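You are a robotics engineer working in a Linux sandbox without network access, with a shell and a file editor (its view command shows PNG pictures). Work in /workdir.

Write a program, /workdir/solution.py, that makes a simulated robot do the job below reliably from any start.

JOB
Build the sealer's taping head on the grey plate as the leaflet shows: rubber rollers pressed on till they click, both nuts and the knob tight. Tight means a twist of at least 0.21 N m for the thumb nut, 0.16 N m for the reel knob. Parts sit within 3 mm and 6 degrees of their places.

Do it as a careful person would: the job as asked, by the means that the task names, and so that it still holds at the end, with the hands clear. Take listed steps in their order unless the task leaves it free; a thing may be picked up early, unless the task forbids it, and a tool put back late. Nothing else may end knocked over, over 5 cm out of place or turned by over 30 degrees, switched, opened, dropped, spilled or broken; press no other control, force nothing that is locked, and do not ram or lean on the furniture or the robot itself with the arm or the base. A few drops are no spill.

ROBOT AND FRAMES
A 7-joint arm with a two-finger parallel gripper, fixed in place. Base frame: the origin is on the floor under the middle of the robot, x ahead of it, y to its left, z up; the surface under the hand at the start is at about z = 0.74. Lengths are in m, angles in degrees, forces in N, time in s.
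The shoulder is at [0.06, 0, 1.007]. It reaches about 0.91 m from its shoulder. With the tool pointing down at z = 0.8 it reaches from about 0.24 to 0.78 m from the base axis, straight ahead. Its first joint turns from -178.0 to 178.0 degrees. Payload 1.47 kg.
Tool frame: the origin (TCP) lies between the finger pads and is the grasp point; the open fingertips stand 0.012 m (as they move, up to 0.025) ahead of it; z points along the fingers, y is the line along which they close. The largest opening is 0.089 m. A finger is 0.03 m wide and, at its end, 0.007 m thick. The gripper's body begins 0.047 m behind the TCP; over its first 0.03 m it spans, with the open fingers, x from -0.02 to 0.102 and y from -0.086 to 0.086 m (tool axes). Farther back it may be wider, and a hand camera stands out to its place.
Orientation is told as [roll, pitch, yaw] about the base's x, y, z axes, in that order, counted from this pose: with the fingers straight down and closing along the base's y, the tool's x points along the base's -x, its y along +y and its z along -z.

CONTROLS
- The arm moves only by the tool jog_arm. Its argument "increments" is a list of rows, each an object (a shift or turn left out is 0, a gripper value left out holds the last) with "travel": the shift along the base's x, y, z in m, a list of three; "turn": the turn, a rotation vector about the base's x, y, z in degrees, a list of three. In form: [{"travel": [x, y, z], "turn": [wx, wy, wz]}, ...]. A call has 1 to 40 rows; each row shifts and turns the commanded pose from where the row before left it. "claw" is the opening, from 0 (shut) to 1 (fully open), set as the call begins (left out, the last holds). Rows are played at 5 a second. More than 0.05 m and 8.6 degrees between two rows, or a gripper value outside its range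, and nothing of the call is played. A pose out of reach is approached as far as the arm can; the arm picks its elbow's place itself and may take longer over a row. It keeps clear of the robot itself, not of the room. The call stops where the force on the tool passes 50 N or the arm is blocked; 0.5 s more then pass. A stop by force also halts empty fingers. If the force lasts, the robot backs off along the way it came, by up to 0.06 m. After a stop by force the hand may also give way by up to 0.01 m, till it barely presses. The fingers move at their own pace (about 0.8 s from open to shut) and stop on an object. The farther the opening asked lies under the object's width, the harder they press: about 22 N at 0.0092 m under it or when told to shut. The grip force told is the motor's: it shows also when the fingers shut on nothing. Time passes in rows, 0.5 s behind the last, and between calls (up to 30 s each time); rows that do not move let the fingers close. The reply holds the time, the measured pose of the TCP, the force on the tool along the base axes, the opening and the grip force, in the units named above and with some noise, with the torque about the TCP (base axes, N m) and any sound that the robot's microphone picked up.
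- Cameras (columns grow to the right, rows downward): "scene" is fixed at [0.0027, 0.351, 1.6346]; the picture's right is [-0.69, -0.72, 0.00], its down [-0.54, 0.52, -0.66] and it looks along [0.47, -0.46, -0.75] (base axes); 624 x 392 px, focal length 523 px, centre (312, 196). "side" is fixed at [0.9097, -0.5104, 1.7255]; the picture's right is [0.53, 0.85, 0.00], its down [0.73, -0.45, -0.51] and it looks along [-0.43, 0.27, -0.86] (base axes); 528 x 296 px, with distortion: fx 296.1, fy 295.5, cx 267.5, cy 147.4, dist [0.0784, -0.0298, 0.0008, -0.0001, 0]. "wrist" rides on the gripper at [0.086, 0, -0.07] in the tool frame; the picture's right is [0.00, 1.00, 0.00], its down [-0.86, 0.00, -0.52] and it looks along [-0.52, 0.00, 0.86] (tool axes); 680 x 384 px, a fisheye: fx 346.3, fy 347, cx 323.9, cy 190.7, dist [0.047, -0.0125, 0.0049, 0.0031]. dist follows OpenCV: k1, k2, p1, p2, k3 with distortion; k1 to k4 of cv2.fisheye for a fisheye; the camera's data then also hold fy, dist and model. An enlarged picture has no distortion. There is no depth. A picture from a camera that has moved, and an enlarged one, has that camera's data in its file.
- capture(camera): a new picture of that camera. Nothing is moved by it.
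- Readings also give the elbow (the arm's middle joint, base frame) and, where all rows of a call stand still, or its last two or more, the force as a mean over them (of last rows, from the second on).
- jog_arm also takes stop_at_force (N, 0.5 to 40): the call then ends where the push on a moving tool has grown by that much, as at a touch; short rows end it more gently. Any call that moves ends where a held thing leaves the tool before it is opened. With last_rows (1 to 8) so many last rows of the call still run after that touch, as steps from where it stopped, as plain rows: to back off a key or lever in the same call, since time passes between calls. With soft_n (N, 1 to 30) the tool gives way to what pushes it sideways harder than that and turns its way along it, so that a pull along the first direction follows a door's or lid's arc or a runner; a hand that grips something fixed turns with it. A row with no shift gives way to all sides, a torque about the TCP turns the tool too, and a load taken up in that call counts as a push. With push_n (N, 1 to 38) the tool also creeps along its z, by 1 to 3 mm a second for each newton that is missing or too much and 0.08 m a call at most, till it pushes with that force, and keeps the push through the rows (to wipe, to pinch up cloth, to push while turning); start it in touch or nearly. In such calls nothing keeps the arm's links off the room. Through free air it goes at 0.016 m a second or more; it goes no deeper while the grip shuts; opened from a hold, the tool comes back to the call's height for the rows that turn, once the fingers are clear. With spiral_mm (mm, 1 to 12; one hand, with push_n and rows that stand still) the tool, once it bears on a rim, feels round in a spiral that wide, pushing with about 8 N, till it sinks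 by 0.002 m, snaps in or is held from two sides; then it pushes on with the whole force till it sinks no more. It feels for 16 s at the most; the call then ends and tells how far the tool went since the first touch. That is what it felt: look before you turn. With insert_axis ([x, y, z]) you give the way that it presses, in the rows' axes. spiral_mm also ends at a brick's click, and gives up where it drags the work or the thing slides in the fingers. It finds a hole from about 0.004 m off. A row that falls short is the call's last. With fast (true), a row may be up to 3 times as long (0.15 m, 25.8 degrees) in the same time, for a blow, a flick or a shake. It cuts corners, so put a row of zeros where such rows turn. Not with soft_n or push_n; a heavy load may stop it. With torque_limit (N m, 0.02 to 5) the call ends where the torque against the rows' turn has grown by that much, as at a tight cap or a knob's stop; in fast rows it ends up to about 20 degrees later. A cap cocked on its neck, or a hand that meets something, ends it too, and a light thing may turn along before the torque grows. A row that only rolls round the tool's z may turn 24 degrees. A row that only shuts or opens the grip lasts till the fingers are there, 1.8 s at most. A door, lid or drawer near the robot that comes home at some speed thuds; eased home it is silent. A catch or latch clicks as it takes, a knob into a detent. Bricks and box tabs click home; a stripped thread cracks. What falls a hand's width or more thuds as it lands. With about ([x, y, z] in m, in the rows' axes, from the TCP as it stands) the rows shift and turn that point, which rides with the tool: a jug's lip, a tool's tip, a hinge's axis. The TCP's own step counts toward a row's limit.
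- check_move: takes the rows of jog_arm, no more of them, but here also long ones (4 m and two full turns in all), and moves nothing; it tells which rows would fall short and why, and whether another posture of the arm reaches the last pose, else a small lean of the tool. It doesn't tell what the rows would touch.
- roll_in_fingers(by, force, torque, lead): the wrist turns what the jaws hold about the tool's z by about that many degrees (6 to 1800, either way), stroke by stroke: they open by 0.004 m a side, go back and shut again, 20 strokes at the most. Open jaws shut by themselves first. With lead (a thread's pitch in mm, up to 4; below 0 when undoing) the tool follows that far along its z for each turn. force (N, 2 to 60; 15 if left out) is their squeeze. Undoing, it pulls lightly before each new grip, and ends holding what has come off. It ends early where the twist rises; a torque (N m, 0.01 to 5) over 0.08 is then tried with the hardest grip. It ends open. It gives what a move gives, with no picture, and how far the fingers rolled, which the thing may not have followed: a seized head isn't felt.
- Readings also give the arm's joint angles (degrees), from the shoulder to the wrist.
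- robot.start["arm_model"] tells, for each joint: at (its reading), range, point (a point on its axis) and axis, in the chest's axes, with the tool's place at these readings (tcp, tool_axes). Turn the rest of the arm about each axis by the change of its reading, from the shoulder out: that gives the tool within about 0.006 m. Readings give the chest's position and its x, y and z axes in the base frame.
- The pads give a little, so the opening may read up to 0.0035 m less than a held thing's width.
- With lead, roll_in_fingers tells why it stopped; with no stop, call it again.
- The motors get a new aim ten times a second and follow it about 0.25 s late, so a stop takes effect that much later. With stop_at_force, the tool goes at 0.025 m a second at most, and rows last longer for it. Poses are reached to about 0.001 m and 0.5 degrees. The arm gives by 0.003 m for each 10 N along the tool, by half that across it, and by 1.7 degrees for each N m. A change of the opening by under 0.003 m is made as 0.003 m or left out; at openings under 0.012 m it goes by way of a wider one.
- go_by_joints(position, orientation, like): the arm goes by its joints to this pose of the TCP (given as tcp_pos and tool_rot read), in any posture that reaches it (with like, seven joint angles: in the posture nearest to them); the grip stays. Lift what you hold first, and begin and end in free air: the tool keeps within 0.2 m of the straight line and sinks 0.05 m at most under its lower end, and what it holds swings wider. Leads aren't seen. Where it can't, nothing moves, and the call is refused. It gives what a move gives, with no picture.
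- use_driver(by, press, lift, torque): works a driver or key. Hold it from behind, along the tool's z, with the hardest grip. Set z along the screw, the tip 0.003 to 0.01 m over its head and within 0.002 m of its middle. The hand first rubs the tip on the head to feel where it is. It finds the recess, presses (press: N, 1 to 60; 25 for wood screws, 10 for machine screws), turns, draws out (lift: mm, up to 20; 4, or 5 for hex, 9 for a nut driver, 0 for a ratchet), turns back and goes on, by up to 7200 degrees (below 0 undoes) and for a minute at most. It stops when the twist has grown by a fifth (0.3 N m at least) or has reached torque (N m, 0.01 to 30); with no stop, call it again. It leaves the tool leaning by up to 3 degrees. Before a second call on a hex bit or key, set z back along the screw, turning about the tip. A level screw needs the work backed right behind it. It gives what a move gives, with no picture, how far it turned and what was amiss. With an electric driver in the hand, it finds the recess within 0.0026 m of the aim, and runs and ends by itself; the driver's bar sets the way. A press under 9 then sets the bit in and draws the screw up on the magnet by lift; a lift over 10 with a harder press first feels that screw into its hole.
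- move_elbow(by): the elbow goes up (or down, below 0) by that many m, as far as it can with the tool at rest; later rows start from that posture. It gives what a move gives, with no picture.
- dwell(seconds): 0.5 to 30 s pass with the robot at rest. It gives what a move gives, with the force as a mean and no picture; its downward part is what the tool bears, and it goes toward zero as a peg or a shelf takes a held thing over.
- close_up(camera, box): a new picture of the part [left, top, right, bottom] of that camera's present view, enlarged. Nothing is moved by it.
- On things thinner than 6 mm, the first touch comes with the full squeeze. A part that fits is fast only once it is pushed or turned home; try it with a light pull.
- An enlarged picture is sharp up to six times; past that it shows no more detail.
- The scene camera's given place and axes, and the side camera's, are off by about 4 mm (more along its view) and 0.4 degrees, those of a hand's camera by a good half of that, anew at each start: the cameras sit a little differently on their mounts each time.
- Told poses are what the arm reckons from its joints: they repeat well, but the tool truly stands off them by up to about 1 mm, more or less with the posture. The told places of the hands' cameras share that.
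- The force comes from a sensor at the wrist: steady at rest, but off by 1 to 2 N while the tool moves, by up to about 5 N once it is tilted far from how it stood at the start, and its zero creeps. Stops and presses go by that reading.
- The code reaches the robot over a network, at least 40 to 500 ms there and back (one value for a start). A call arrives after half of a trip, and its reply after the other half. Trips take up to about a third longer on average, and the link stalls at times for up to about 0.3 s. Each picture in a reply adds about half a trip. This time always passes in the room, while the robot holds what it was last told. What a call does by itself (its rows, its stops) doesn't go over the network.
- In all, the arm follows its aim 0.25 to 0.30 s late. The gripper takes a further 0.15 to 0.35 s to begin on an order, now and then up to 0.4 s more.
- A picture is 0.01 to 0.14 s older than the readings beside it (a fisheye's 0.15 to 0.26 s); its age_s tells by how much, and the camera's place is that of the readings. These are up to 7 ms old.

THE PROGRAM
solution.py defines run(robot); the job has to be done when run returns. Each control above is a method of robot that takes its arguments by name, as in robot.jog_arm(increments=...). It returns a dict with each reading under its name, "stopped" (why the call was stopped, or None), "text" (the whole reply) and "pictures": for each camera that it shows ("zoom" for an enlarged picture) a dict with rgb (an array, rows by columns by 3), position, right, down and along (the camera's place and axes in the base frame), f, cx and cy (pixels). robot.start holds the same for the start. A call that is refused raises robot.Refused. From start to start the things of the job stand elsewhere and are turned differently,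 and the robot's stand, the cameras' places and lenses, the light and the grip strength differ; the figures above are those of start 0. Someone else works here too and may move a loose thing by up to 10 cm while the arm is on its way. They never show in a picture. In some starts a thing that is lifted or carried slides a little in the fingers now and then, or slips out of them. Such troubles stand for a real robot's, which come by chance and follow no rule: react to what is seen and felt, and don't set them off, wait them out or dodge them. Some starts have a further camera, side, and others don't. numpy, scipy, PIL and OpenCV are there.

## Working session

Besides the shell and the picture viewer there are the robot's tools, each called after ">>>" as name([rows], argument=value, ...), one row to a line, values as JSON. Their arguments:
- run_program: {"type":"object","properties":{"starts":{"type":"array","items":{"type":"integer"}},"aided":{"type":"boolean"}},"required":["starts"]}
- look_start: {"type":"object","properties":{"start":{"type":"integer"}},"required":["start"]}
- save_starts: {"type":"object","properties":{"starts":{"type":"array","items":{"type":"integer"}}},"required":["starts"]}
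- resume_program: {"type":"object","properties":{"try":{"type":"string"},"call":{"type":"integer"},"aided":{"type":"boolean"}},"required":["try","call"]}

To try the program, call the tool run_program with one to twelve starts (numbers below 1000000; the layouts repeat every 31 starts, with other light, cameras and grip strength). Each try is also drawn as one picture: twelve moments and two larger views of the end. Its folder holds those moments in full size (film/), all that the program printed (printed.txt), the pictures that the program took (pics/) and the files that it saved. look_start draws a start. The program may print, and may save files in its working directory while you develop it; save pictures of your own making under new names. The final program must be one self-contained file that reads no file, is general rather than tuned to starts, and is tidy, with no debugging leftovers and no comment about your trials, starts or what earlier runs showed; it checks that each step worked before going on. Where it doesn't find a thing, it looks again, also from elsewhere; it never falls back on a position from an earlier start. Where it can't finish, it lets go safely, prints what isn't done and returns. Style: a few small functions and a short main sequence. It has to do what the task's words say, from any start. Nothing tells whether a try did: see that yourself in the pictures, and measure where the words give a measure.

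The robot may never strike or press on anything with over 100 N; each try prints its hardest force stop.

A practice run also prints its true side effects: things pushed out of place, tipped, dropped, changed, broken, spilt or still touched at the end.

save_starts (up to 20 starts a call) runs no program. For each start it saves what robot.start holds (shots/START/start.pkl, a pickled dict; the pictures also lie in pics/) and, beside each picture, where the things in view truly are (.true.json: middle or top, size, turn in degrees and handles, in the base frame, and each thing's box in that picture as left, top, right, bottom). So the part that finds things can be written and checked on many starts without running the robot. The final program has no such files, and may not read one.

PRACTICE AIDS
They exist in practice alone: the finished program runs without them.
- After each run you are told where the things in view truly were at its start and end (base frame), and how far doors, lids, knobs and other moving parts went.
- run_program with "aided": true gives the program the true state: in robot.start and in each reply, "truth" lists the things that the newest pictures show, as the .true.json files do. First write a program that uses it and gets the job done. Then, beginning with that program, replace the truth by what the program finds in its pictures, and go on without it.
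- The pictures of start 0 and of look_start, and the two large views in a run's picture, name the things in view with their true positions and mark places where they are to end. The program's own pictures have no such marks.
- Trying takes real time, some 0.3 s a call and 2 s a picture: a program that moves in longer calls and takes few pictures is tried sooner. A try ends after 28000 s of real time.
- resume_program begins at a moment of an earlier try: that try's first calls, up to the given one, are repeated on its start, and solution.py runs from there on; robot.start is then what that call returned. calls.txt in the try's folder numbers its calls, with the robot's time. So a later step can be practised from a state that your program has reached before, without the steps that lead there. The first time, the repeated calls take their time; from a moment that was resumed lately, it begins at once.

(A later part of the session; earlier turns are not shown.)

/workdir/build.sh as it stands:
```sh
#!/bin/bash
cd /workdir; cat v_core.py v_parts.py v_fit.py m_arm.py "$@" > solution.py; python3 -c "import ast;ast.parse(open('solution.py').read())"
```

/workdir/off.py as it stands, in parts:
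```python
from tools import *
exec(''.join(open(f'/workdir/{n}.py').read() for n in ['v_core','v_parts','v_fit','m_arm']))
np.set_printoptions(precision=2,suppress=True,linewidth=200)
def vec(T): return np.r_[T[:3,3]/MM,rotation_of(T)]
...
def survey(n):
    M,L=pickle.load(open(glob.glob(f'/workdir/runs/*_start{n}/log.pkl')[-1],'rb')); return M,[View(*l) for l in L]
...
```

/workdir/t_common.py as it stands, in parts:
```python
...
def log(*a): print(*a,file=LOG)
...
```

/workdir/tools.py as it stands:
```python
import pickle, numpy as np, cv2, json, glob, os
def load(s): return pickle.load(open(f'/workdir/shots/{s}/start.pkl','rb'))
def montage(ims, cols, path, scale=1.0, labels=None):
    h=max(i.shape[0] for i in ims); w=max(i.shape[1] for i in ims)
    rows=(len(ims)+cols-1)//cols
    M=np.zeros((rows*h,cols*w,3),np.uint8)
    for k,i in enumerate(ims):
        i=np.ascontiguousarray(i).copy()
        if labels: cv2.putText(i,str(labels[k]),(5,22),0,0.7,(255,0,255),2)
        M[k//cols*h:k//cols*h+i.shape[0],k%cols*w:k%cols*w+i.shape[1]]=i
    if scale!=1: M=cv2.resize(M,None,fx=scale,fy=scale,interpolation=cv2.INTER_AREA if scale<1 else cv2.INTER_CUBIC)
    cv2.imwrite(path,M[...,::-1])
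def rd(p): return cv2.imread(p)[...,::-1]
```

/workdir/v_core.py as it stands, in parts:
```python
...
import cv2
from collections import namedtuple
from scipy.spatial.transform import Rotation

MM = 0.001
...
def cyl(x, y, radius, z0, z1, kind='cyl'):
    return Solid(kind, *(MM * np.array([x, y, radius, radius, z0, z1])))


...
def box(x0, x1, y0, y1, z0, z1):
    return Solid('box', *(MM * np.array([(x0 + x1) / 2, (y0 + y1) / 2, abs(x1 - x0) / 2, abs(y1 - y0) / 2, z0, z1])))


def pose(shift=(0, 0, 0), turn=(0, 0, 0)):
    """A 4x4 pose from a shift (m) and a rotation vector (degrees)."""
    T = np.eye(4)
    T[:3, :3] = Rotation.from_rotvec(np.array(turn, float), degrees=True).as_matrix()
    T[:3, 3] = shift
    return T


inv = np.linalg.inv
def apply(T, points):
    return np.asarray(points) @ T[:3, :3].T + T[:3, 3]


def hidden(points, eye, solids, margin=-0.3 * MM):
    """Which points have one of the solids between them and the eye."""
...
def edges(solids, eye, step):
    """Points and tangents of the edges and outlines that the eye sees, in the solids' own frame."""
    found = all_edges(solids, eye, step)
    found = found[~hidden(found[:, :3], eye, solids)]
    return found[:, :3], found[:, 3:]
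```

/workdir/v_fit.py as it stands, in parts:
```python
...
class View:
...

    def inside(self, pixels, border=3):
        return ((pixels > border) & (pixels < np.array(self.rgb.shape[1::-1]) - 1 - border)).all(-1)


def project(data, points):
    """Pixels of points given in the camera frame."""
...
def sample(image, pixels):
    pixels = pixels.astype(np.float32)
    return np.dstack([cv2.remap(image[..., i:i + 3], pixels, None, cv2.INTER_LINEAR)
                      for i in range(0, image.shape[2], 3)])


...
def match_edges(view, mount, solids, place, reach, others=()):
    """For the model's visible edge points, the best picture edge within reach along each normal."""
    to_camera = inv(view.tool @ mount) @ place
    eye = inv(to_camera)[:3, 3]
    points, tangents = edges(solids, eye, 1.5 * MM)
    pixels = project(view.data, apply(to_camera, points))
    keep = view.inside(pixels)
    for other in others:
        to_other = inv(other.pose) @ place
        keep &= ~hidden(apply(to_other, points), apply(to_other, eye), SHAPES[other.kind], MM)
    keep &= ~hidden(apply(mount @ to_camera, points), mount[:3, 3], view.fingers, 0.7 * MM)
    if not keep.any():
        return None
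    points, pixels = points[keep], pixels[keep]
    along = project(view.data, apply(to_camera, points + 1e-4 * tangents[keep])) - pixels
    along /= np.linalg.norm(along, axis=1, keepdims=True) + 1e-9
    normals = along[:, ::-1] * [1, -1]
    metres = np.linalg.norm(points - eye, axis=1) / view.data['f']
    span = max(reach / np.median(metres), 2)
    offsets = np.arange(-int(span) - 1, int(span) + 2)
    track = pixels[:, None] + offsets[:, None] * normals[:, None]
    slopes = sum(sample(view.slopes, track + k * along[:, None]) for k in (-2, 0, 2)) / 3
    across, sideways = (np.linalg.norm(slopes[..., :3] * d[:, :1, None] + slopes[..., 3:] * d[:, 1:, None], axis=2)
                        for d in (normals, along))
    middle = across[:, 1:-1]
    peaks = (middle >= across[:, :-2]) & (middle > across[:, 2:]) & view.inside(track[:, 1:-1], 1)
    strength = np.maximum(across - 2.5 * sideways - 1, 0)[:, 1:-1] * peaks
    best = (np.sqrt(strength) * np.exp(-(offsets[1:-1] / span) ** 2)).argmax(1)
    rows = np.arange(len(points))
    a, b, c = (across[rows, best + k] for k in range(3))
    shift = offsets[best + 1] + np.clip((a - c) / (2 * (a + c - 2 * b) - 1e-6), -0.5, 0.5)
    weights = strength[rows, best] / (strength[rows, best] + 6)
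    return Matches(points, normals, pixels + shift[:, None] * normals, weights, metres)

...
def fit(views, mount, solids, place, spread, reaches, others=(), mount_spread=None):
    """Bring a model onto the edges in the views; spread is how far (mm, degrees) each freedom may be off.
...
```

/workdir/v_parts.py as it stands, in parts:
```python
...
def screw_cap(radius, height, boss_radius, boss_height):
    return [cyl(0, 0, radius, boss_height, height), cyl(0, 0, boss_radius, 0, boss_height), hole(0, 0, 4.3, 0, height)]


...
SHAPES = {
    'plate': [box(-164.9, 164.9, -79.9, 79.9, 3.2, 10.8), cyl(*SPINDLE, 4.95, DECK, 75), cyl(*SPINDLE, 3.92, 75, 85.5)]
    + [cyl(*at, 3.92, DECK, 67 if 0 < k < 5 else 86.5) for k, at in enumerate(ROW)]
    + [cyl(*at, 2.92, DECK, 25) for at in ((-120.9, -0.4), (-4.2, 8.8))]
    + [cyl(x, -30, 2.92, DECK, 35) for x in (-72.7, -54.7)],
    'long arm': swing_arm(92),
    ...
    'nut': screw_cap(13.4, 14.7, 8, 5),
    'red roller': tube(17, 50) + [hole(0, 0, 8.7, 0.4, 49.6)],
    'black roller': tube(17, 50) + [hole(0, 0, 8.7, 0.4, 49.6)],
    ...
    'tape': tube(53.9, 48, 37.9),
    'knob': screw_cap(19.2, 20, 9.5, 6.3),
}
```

View /workdir/tmp/a.png

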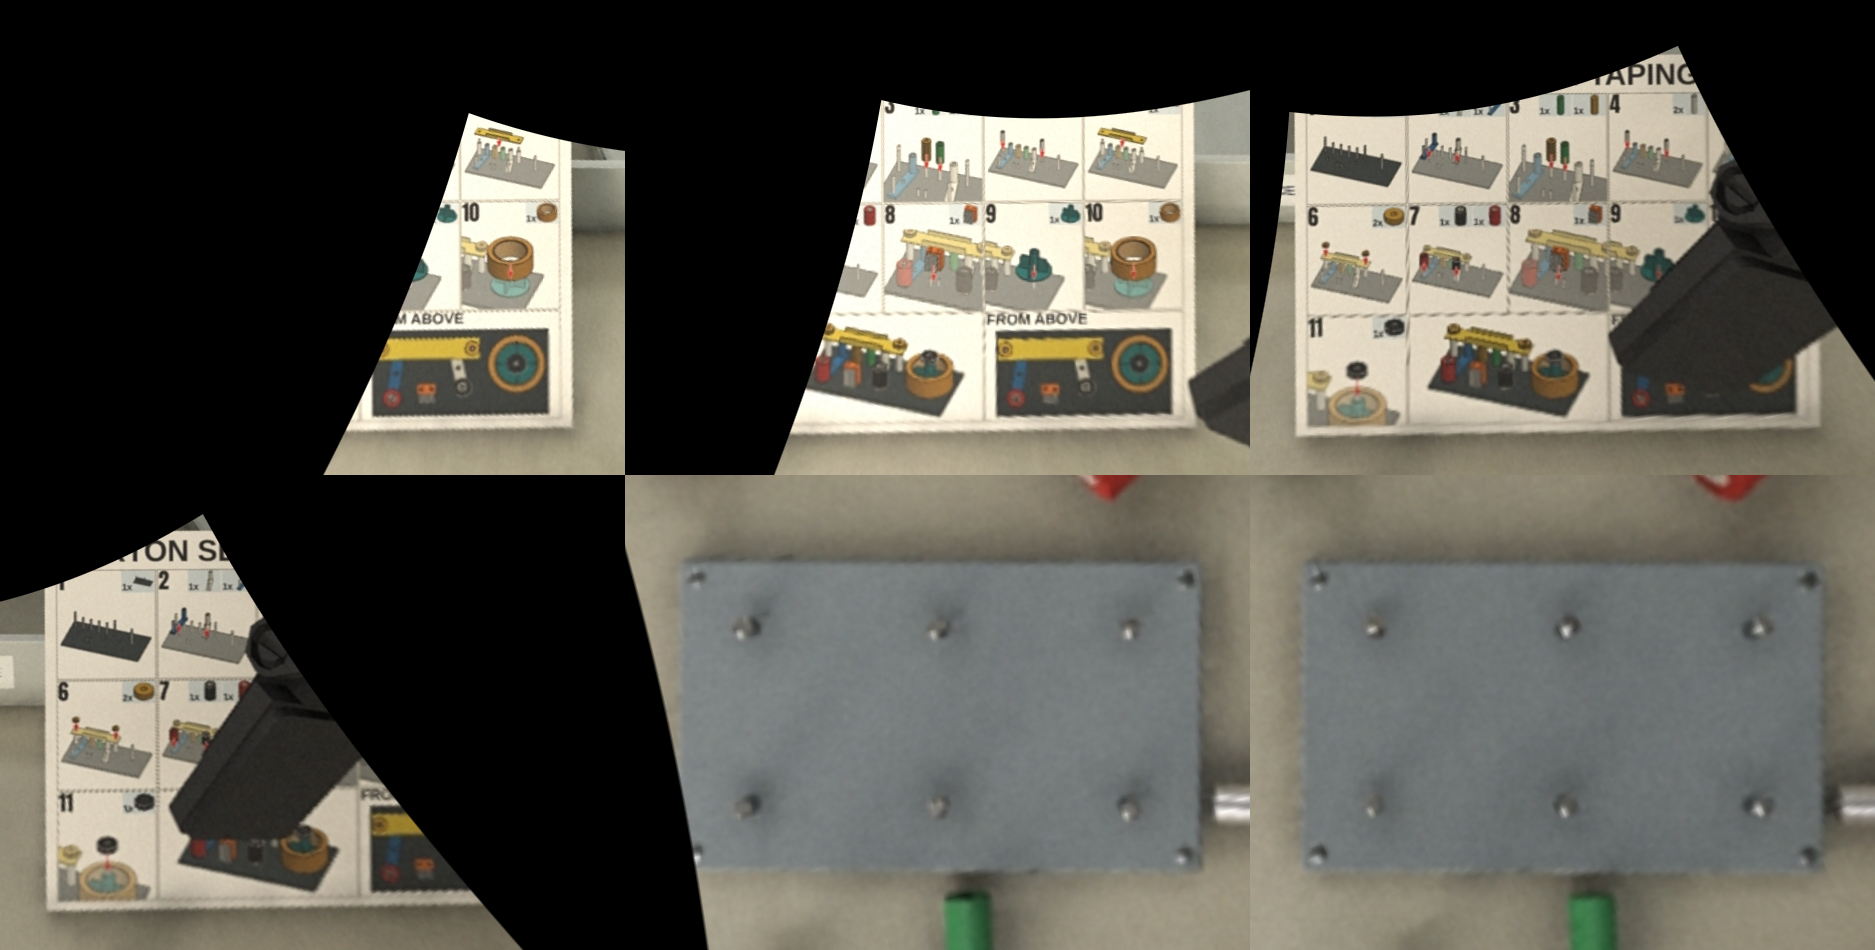

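```bash
cd /workdir && python3 - <<'E'
s=open('v_parts.py').read()
s=s.replace("""    'knob': screw_cap(19.2, 20, 9.5, 6.3),
}""","""    'knob': screw_cap(19.2, 20, 9.5, 6.3),
    'peg board': [box(-103.5, 103.5, -61.5, 61.5, 0.5, 7.5)] + [cyl(x, y, 3, 7.5, 22) for x in (-76.5, 0, 76.5) for y in (-35.5, 35.5)],
    'leaflet': [box(52, 192, 16, 84, 0, 0.1), box(-210, 210, 4, 310, -1, 0)],
}""")
open('v_parts.py','w').write(s)
E
cat >> v_parts.py <<'E'


@cache
def cloud(kind):
    """Points that fill a part."""
    return fill(SHAPES[kind], 2 * MM)
E
python3 - <<'E'
s=open('/workdir/v_core.py').read()
s=s.replace("from collections import namedtuple\n","from collections import namedtuple\nfrom functools import cache\n")
s+='''

def fill(solids, step):
    """A grid of points inside the solids and outside their holes."""
    blocks = []
    for s in solids:
        if s.kind != 'hole':
            spans = ((s.x - s.a, s.x + s.a), (s.y - s.b, s.y + s.b), (s.z0, s.z1))
            grid = np.stack(np.meshgrid(*(np.linspace(a, b, int((b - a) / step) + 2) for a, b in spans)), -1).reshape(-1, 3)
            blocks.append(grid if s.kind == 'box' else grid[np.hypot(*(grid[:, :2] - [s.x, s.y]).T) < s.a + step / 4])
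    points = np.vstack(blocks)
    for s in solids:
        if s.kind == 'hole':
            points = points[np.hypot(*(points[:, :2] - [s.x, s.y]).T) > s.a]
    return points
'''
open('/workdir/v_core.py','w').write(s)
E
cat > v_find.py <<'E'


# ---------------------------------------------------------------- finding things

TABLE = 0.74
CELL, RUNG, RUNGS = 2 * MM, 4 * MM, 23


def tones(rgb):
    """Brightness and two colour ratios (logarithmic), against the picture's light background."""
    logs = np.log(rgb + 12)
    tone = np.dstack([logs.mean(2), logs[..., 0] - logs[..., 1], logs[..., 2] - logs[..., 1]])
    few = tone[::6, ::6].reshape(-1, 3)
    return tone - np.median(few[few[:, 0] > np.percentile(few[:, 0], 55)], axis=0)


class Layers:
    """Maps from above at a ladder of heights: the edges that the views agree on, and the colours."""

    def __init__(self, views, mount):
        self.views, self.mount = views, mount
        eyes = np.array([(view.tool @ mount)[:3, 3] for view in views])
        side = 8 * int((eyes[:, 2].max() - TABLE) * 2.2 / CELL / 8)
        self.corner = eyes[:, :2].min(0) - side * CELL / 2
        starts = np.round((eyes[:, :2] - eyes[:, :2].min(0)) / CELL).astype(int)
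        self.shape = tuple(starts.max(0) + side)
        self.edges, self.tones = np.zeros((RUNGS, *self.shape), np.complex64), np.zeros((RUNGS, *self.shape, 3), np.float16)
        images, coarse = [tones(view.rgb) for view in views], np.mgrid[3.5:side:8, 3.5:side:8].transpose(1, 2, 0)
        for rung in range(RUNGS):
            total = np.zeros((*self.shape, 6), np.float32)
            for view, image, (i, j) in zip(views, images, starts):
                points = np.insert(self.corner + (coarse + (i, j)) * CELL, 2, TABLE + rung * RUNG, axis=2)
                total[i:i + side, j:j + side] += self.from_above(view, image, points, side)
            total /= total[..., 5:] + 0.02
            self.edges[rung], self.tones[rung] = total[..., 0] + 1j * total[..., 1], total[..., 2:5]

    def from_above(self, view, image, points, side):
        """One view laid onto a level: doubled edge direction, tones and one, each times the view's weight there."""
        eye, pixels = (view.tool @ self.mount)[:3, 3], view.pixels(self.mount, points)
        weight = view.sees(self.mount, points.reshape(-1, 3), 4 * MM).reshape(points.shape[:2])
        weight = cv2.erode(weight.astype(np.float32), None) * ((eye[2] - points[..., 2]) / np.linalg.norm(points - eye, axis=2)) ** 4
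        flat = sample(image, cv2.resize(pixels, (side, side)))
        dx, dy = (cv2.Scharr(flat, -1, *d, scale=1 / 32) for d in ((0, 1), (1, 0)))
        xx, yy, xy = (cv2.transform(product, np.ones((1, 3))) for product in (dx * dx, dy * dy, dx * dy))
        norm = xx + yy + 0.03 ** 2
        return np.dstack([(yy - xx) / norm, -2 * xy / norm, flat, np.ones_like(xx)]) * cv2.resize(weight.astype(np.float32), (side, side))[..., None]

    def offsets(self, points):
        """Where in the flattened maps these points lie, seen from a cell at table level."""
        i, j, rung = np.round(points / [CELL, CELL, RUNG]).astype(int).T
        return (np.clip(rung, 0, RUNGS - 1) * self.shape[0] + i) * self.shape[1] + j
E
python3 - <<'E'
s=open('/workdir/v_fit.py').read()
s=s.replace('''    def inside(self, pixels, border=3):
        return ((pixels > border) & (pixels < np.array(self.rgb.shape[1::-1]) - 1 - border)).all(-1)
''','''    def pixels(self, mount, points):
        return project(self.data, apply(inv(self.tool @ mount), points))

    def inside(self, pixels):
        return ((pixels > 2) & (pixels < np.array(self.rgb.shape[1::-1]) - 3)).all(-1)

    def sees(self, mount, points, margin=MM):
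        """Which points are in the picture and not behind the fingers."""
        behind = hidden(apply(inv(self.tool), points), mount[:3, 3], self.fingers, margin)
        return self.inside(self.pixels(mount, points)) & ~behind
''').replace('''    keep = view.inside(pixels)
''','''    keep = view.sees(mount, apply(place, points), 0.7 * MM)
''').replace('''    keep &= ~hidden(apply(mount @ to_camera, points), mount[:3, 3], view.fingers, 0.7 * MM)
''','').replace("view.inside(track[:, 1:-1], 1)","view.inside(track[:, 1:-1])")
open('/workdir/v_fit.py','w').write(s)
E
sed -i "s/\['v_core','v_parts','v_fit','m_arm'\]/['v_core','v_parts','v_fit','v_find','m_arm']/" off.py
cat >> off.py <<'E'
NAMES={'taping head plate':'plate','long swing arm':'long arm','short swing arm':'short arm','knurled roller':'knurled roller','guide roller':'guide roller','spacer tube':'spacer','wiping brush':'brush','cover plate':'cover','reel hub':'hub','parcel tape roll':'tape','rubber roller':'roller','thumb nut':'nut','reel knob':'knob'}
def truth(n):
    T=[]
    for f in glob.glob(f'/workdir/shots/{n%31}/pics/*.true.json'):
        for t in json.load(open(f))['things']:
            if not any(t['name']==u['name'] and t['centre']==u['centre'] for u in T): T.append(t)
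    out=[]
    for t in T:
        k=NAMES[t['name']]
        if t['tilt']>45:
            H={'roller':50,'spacer':58}.get(k,55)
            P=pose(t['centre'],(0,0,t['yaw']+90))@pose(turn=(0,90,0))@pose((0,0,-H/2000))
        else:
            P=pose((*t['centre'][:2],t['foot_top_z'][0]),(0,0,t['yaw']))@pose({'long arm':(-.046,0,0),'short arm':(-.037,0,0),'brush':(0,.008,0)}.get(k,(0,0,0)))
        out.append((k,P))
    return out
def calibrated(n):
    M0,V=survey(n); T=truth(n); P=[p for k,p in T if k=='plate'][0]
    near=sorted(V,key=lambda v:np.linalg.norm(v.tool[:2,3]-P[:2,3]))[:5]
    P,M,sh=fit(near,M0,SHAPES['plate'],P,(.3,.3,.01,.05,.05,2),(8,5,3,2,1.5,1,1),mount_spread=(3,3,4,.3,.3,.3))
    return M0,M,V,T
E
python3 - <<'E'
from off import *
import time,collections
C=collections.defaultdict(list)
for n in (63,65,68,70,71,73,77,81):
    M0,M,V,T=calibrated(n); t=time.time(); L=Layers(V,M); print(n,vec(inv(M0)@M),L.shape,time.time()-t)
    for k,P in T:
        kk='red roller' if k=='roller' else k
        p=apply(P,cloud(kk)); p=p[~hidden(cloud(kk),apply(inv(P),P[:3,3]+[0,0,5]),SHAPES[kk])]
        tn=L.tones.reshape(-1,3)[L.offsets(p-[*L.corner,TABLE])].astype(float)
        m=np.median(tn,0)
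        if k=='roller': k='red' if m[1]>.4 else 'black'
        C[k].append(np.r_[m,np.median(abs(tn-m),0)])
    if n==73:
        im=[np.clip(abs(L.edges[r])*255,0,255).astype(np.uint8)[200:550,100:750,None].repeat(3,2) for r in (2,14)]
        im+=[np.clip(np.exp(L.tones[r][200:550,100:750,:1].astype(float))*180,0,255).astype(np.uint8).repeat(3,2) for r in (2,14)]
        montage(im,2,'tmp/a.png',1.4)
for k,v in C.items(): v=np.array(v); print(k.ljust(15),'mean',v[:,:3].mean(0),'sd',v[:,:3].std(0),'mad',v[:,3:].mean(0))
E
```

```text
63 [ 2.97 -0.93  3.47 -0.24  0.03  0.09] (np.int64(770), np.int64(961)) 4.116711854934692
65 [ 0.36  0.08 -5.33 -0.01  0.15  0.08] (np.int64(777), np.int64(966)) 3.9518489837646484
68 [ 0.9  -2.28 -1.06 -0.25 -0.27  0.12] (np.int64(778), np.int64(966)) 3.7599706649780273
70 [ 1.92  2.11  0.9  -0.01 -0.27 -0.15] (np.int64(777), np.int64(968)) 3.8534605503082275
71 [-1.87 -2.25 -0.02 -0.06 -0.01 -0.28] (np.int64(777), np.int64(963)) 3.7796671390533447
73 [-0.58  1.21  5.62  0.11 -0.33 -0.27] (np.int64(767), np.int64(957)) 3.717221260070801
77 [-2.56  0.35 -2.84 -0.05  0.47 -0.23] (np.int64(775), np.int64(962)) 3.707697629928589
81 [-1.1   2.11  2.43  0.29  0.13  0.11] (np.int64(766), np.int64(957)) 3.876312017440796
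plate           mean [-0.73 -0.07  0.11] sd [0.03 0.   0.  ] mad [0.06 0.01 0.01]
long arm        mean [-0.42 -0.28  0.26] sd [0.08 0.05 0.02] mad [0.11 0.11 0.07]
short arm       mean [ 0.01 -0.01  0.02] sd [0.07 0.01 0.02] mad [0.11 0.   0.01]
knurled roller  mean [-0.57  0.14 -0.44] sd [0.1  0.01 0.06] mad [0.13 0.03 0.13]
guide roller    mean [-0.52 -0.4  -0.21] sd [0.07 0.05 0.04] mad [0.11 0.1  0.05]
spacer          mean [-0.23 -0.01  0.  ] sd [0.05 0.01 0.02] mad [0.08 0.01 0.02]
brush           mean [-0.73  0.33 -0.29] sd [0.19 0.07 0.1 ] mad [0.22 0.11 0.15]
cover           mean [-0.33  0.09 -0.54] sd [0.07 0.   0.05] mad [0.1  0.01 0.06]
hub             mean [-0.87 -0.73  0.12] sd [0.08 0.03 0.01] mad [0.13 0.05 0.01]
tape            mean [-0.29  0.19 -0.32] sd [0.05 0.   0.01] mad [0.04 0.03 0.07]
red             mean [-0.64  0.72  0.  ] sd [0.07 0.06 0.02] mad [0.14 0.19 0.02]
black           mean [-1.07 -0.01  0.03] sd [0.09 0.01 0.03] mad [0.22 0.01 0.03]
nut             mean [-0.63  0.17 -0.57] sd [0.07 0.02 0.09] mad [0.09 0.03 0.21]
knob            mean [-0.96 -0.01  0.07] sd [0.06 0.01 0.01] mad [0.07 0.01 0.04]
```

View /workdir/tmp/a.png

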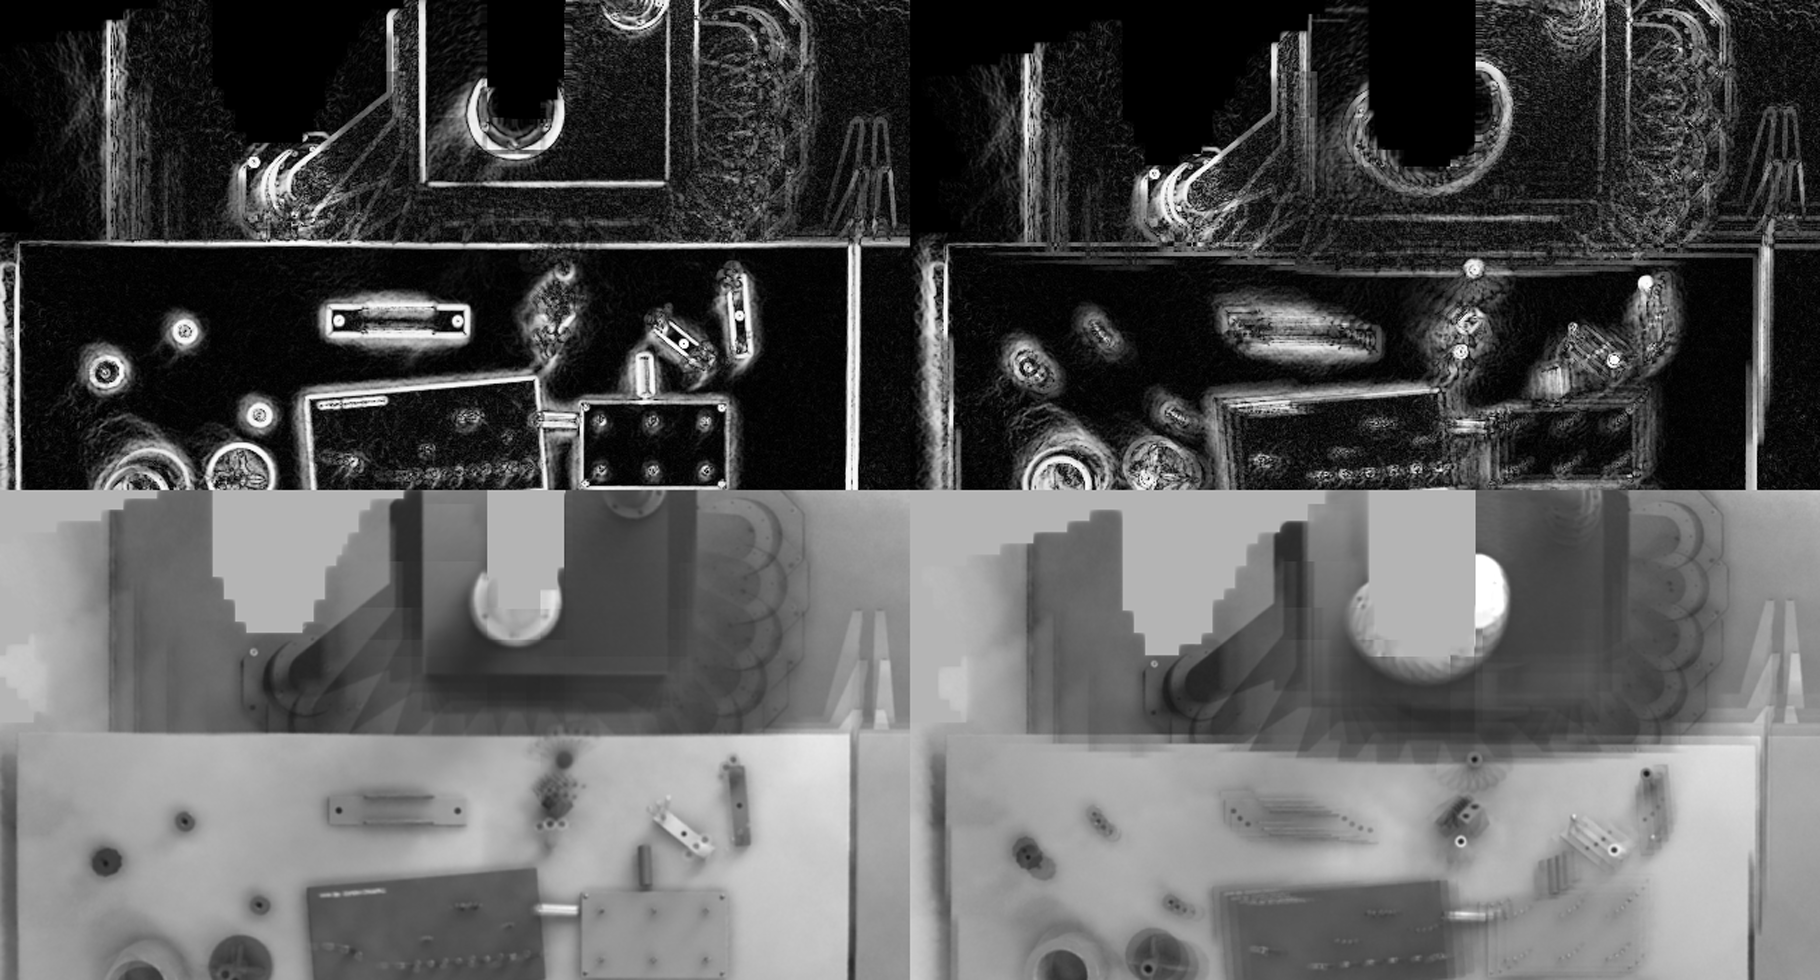

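```bash
cd /workdir && ls -la && cat build.sh && cat v_core.py v_parts.py
```

```text
total 144
drwxr-xr-x  7 agent agent  4096 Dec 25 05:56 .
drwxr-xr-x 22 root  root   4096 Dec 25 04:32 ..
-rw-r--r--  1 agent agent  3229 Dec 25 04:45 base.py
-rwxr-xr-x  1 agent agent   150 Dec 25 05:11 build.sh
-rw-r--r--  1 agent agent  1802 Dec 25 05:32 dims.py
-rw-r--r--  1 agent agent  1095 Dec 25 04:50 geo.py
-rw-r--r--  1 agent agent  5413 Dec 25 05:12 m_arm.py
-rw-r--r--  1 agent agent  2634 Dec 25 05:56 off.py
drwxr-xr-x  2 agent agent  4096 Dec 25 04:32 pics
drwxr-xr-x 38 agent agent  4096 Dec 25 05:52 runs
drwxr-xr-x 42 agent agent  4096 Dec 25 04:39 shots
-rw-r--r--  1 agent agent 18015 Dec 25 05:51 solution.py
drwxr-xr-x  3 agent agent  4096 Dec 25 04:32 start0
-rw-r--r--  1 agent agent  1148 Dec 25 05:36 t_aid.py
-rw-r--r--  1 agent agent   618 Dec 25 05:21 t_common.py
-rw-r--r--  1 agent agent  5624 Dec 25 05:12 t_e1.py
-rw-r--r--  1 agent agent  1060 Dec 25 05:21 t_e2.py
-rw-r--r--  1 agent agent   312 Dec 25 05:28 t_e3.py
-rw-r--r--  1 agent agent  5373 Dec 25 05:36 t_e4.py
-rw-r--r--  1 agent agent   420 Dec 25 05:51 t_survey.py
drwxr-xr-x  2 agent agent  4096 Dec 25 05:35 tmp
-rw-r--r--  1 agent agent   735 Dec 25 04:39 tools.py
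-rw-r--r--  1 agent agent  4197 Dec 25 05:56 v_core.py
-rw-r--r--  1 agent agent  2982 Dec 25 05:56 v_find.py
-rw-r--r--  1 agent agent  6294 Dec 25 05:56 v_fit.py
-rw-r--r--  1 agent agent  2378 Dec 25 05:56 v_parts.py
#!/bin/bash
cd /workdir; cat v_core.py v_parts.py v_fit.py m_arm.py "$@" > solution.py; python3 -c "import ast;ast.parse(open('solution.py').read())"
import numpy as np
import cv2
from collections import namedtuple
from functools import cache
from scipy.spatial.transform import Rotation

MM = 0.001
Solid = namedtuple('Solid', 'kind x y a b z0 z1')


def cyl(x, y, radius, z0, z1, kind='cyl'):
    return Solid(kind, *(MM * np.array([x, y, radius, radius, z0, z1])))


def hole(x, y, radius, z0, z1):
    return cyl(x, y, radius, z0, z1, 'hole')


def box(x0, x1, y0, y1, z0, z1):
    return Solid('box', *(MM * np.array([(x0 + x1) / 2, (y0 + y1) / 2, abs(x1 - x0) / 2, abs(y1 - y0) / 2, z0, z1])))


def pose(shift=(0, 0, 0), turn=(0, 0, 0)):
    """A 4x4 pose from a shift (m) and a rotation vector (degrees)."""
    T = np.eye(4)
    T[:3, :3] = Rotation.from_rotvec(np.array(turn, float), degrees=True).as_matrix()
    T[:3, 3] = shift
    return T


inv = np.linalg.inv


def apply(T, points):
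    return np.asarray(points) @ T[:3, :3].T + T[:3, 3]


def hidden(points, eye, solids, margin=-0.3 * MM):
    """Which points have one of the solids between them and the eye."""
    ray = eye - points + 1e-9
    result = np.zeros(len(points), bool)
    for s in solids:
        if s.kind == 'hole':
            continue
        start = points - [s.x, s.y, (s.z0 + s.z1) / 2]
        half = np.array([s.a, s.b, (s.z1 - s.z0) / 2]) + margin
        ends = np.array([(-half - start) / ray, (half - start) / ray])
        enter, leave = ends.min(0).max(1), ends.max(0).min(1)
        if s.kind == 'cyl':
            speed = (ray[:, :2] ** 2).sum(1)
            middle = -(start[:, :2] * ray[:, :2]).sum(1) / speed
            square = middle ** 2 - ((start[:, :2] ** 2).sum(1) - half[0] ** 2) / speed
            chord = np.sqrt(np.maximum(square, 0))
            enter, leave = np.maximum(enter, middle - chord), np.minimum(leave, middle + chord)
        result |= np.maximum(enter, 0) < np.minimum(leave, 1)
    return result


def line(a, b, step):
    a, b = np.array(a), np.array(b)
    length = np.linalg.norm(b - a)
    t = np.linspace(0, 1, int(length / step + 0.437) + 2)[1:-1, None]
    return np.hstack([a + t * (b - a), 0 * t + (b - a) / length])


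def circle(s, z, step):
    t = np.linspace(0, 2 * np.pi, max(12, int(2 * np.pi * s.a / step)), endpoint=False)
    return np.column_stack([s.x + s.a * np.cos(t), s.y + s.a * np.sin(t), z + 0 * t, -np.sin(t), np.cos(t), 0 * t])


def all_edges(solids, eye, step):
    found = []
    for s in solids:
        if s.kind == 'box':
            corners = [(s.x + i * s.a, s.y + j * s.b) for i, j in ((-1, -1), (1, -1), (1, 1), (-1, 1))]
            for a, b in zip(corners, corners[1:] + corners[:1]):
                found += [line((*a, z), (*b, z), step) for z in (s.z0, s.z1)]
                found.append(line((*a, s.z0), (*a, s.z1), step))
            continue
        found += [circle(s, z, step / 2 if s.kind == 'hole' else step) for z in (s.z0, s.z1)]
        distance = np.hypot(eye[0] - s.x, eye[1] - s.y)
        if s.kind == 'cyl' and distance > 1.5 * s.a:
            for side in (-1, 1):
                t = np.arctan2(eye[1] - s.y, eye[0] - s.x) + side * np.arccos(s.a / distance)
                rim = (s.x + s.a * np.cos(t), s.y + s.a * np.sin(t))
                found.append(line((*rim, s.z0), (*rim, s.z1), step))
    return np.vstack(found)


def edges(solids, eye, step):
    """Points and tangents of the edges and outlines that the eye sees, in the solids' own frame."""
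    found = all_edges(solids, eye, step)
    found = found[~hidden(found[:, :3], eye, solids)]
    return found[:, :3], found[:, 3:]


def fill(solids, step):
    """A grid of points inside the solids and outside their holes."""
    blocks = []
    for s in solids:
        if s.kind != 'hole':
            spans = ((s.x - s.a, s.x + s.a), (s.y - s.b, s.y + s.b), (s.z0, s.z1))
            grid = np.stack(np.meshgrid(*(np.linspace(a, b, int((b - a) / step) + 2) for a, b in spans)), -1).reshape(-1, 3)
            blocks.append(grid if s.kind == 'box' else grid[np.hypot(*(grid[:, :2] - [s.x, s.y]).T) < s.a + step / 4])
    points = np.vstack(blocks)
    for s in solids:
        if s.kind == 'hole':
            points = points[np.hypot(*(points[:, :2] - [s.x, s.y]).T) > s.a]
    return points


# ---------------------------------------------------------------- the parts (sizes in mm)

def tube(radius, height, bore=4.55):
    """Its chamfers make a tube look a little smaller than it is."""
    return [cyl(0, 0, radius - 0.07, 0.5, height - 0.4), hole(0, 0, bore, 0.4, height - 0.4)]


def swing_arm(length):
    return tube(9.05, 56) + [box(-10.9, length + 10.9, -10.9, 10.9, 0.4, 7.3), hole(length / 2, 0, 4, 0, 7.3),
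                             cyl(length, 0, 3.92, 7.3, 58.9)]


def screw_cap(radius, height, boss_radius, boss_height):
    return [cyl(0, 0, radius, boss_height, height), cyl(0, 0, boss_radius, 0, boss_height), hole(0, 0, 4.3, 0, height)]


DECK = 12
ROW = [(-147.65 + 34 * k, 45) for k in range(6)]
SPINDLE = (105.3, 15)
SHAPES = {
    'plate': [box(-164.9, 164.9, -79.9, 79.9, 3.2, 10.8), cyl(*SPINDLE, 4.95, DECK, 75), cyl(*SPINDLE, 3.92, 75, 85.5)]
    + [cyl(*at, 3.92, DECK, 67 if 0 < k < 5 else 86.5) for k, at in enumerate(ROW)]
    + [cyl(*at, 2.92, DECK, 25) for at in ((-120.9, -0.4), (-4.2, 8.8))]
    + [cyl(x, -30, 2.92, DECK, 35) for x in (-72.7, -54.7)],
    'long arm': swing_arm(92),
    'short arm': swing_arm(74),
    'knurled roller': tube(10.9, 55, 4.7),
    'guide roller': tube(9.5, 55),
    'spacer': tube(8.05, 57.8),
    'cover': [box(-98.8, 98.8, -19.85, 19.85, 0.4, 4.8), box(-49.6, 49.6, 17.15, 19.85, 4.8, 15.8),
              box(-49.6, 49.6, -19.85, -17.15, 4.8, 15.8), hole(-85, 0, 4.75, 0, 4.8), hole(85, 0, 4.75, 0, 4.8)],
    'nut': screw_cap(13.4, 14.7, 8, 5),
    'red roller': tube(17, 50) + [hole(0, 0, 8.7, 0.4, 49.6)],
    'black roller': tube(17, 50) + [hole(0, 0, 8.7, 0.4, 49.6)],
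    'brush': [box(-16.9, 16.9, -9, 9, 0.2, 47.7), box(-13, 13, -25, -9, 4, 45),
              hole(-9, 0, 3.9, 0.2, 47.7), hole(9, 0, 3.9, 0.2, 47.7)],
    'hub': tube(11.1, 64, 5.55) + [cyl(0, 0, 45.9, 0.4, 2.7), box(-36.8, 36.8, -1.9, 1.9, 2.7, 44),
                                   box(-1.9, 1.9, -36.8, 36.8, 2.7, 44)],
    'tape': tube(53.9, 48, 37.9),
    'knob': screw_cap(19.2, 20, 9.5, 6.3),
    'peg board': [box(-103.5, 103.5, -61.5, 61.5, 0.5, 7.5)] + [cyl(x, y, 3, 7.5, 22) for x in (-76.5, 0, 76.5) for y in (-35.5, 35.5)],
    'leaflet': [box(52, 192, 16, 84, 0, 0.1), box(-210, 210, 4, 310, -1, 0)],
}


@cache
def cloud(kind):
    """Points that fill a part."""
    return fill(SHAPES[kind], 2 * MM)
```

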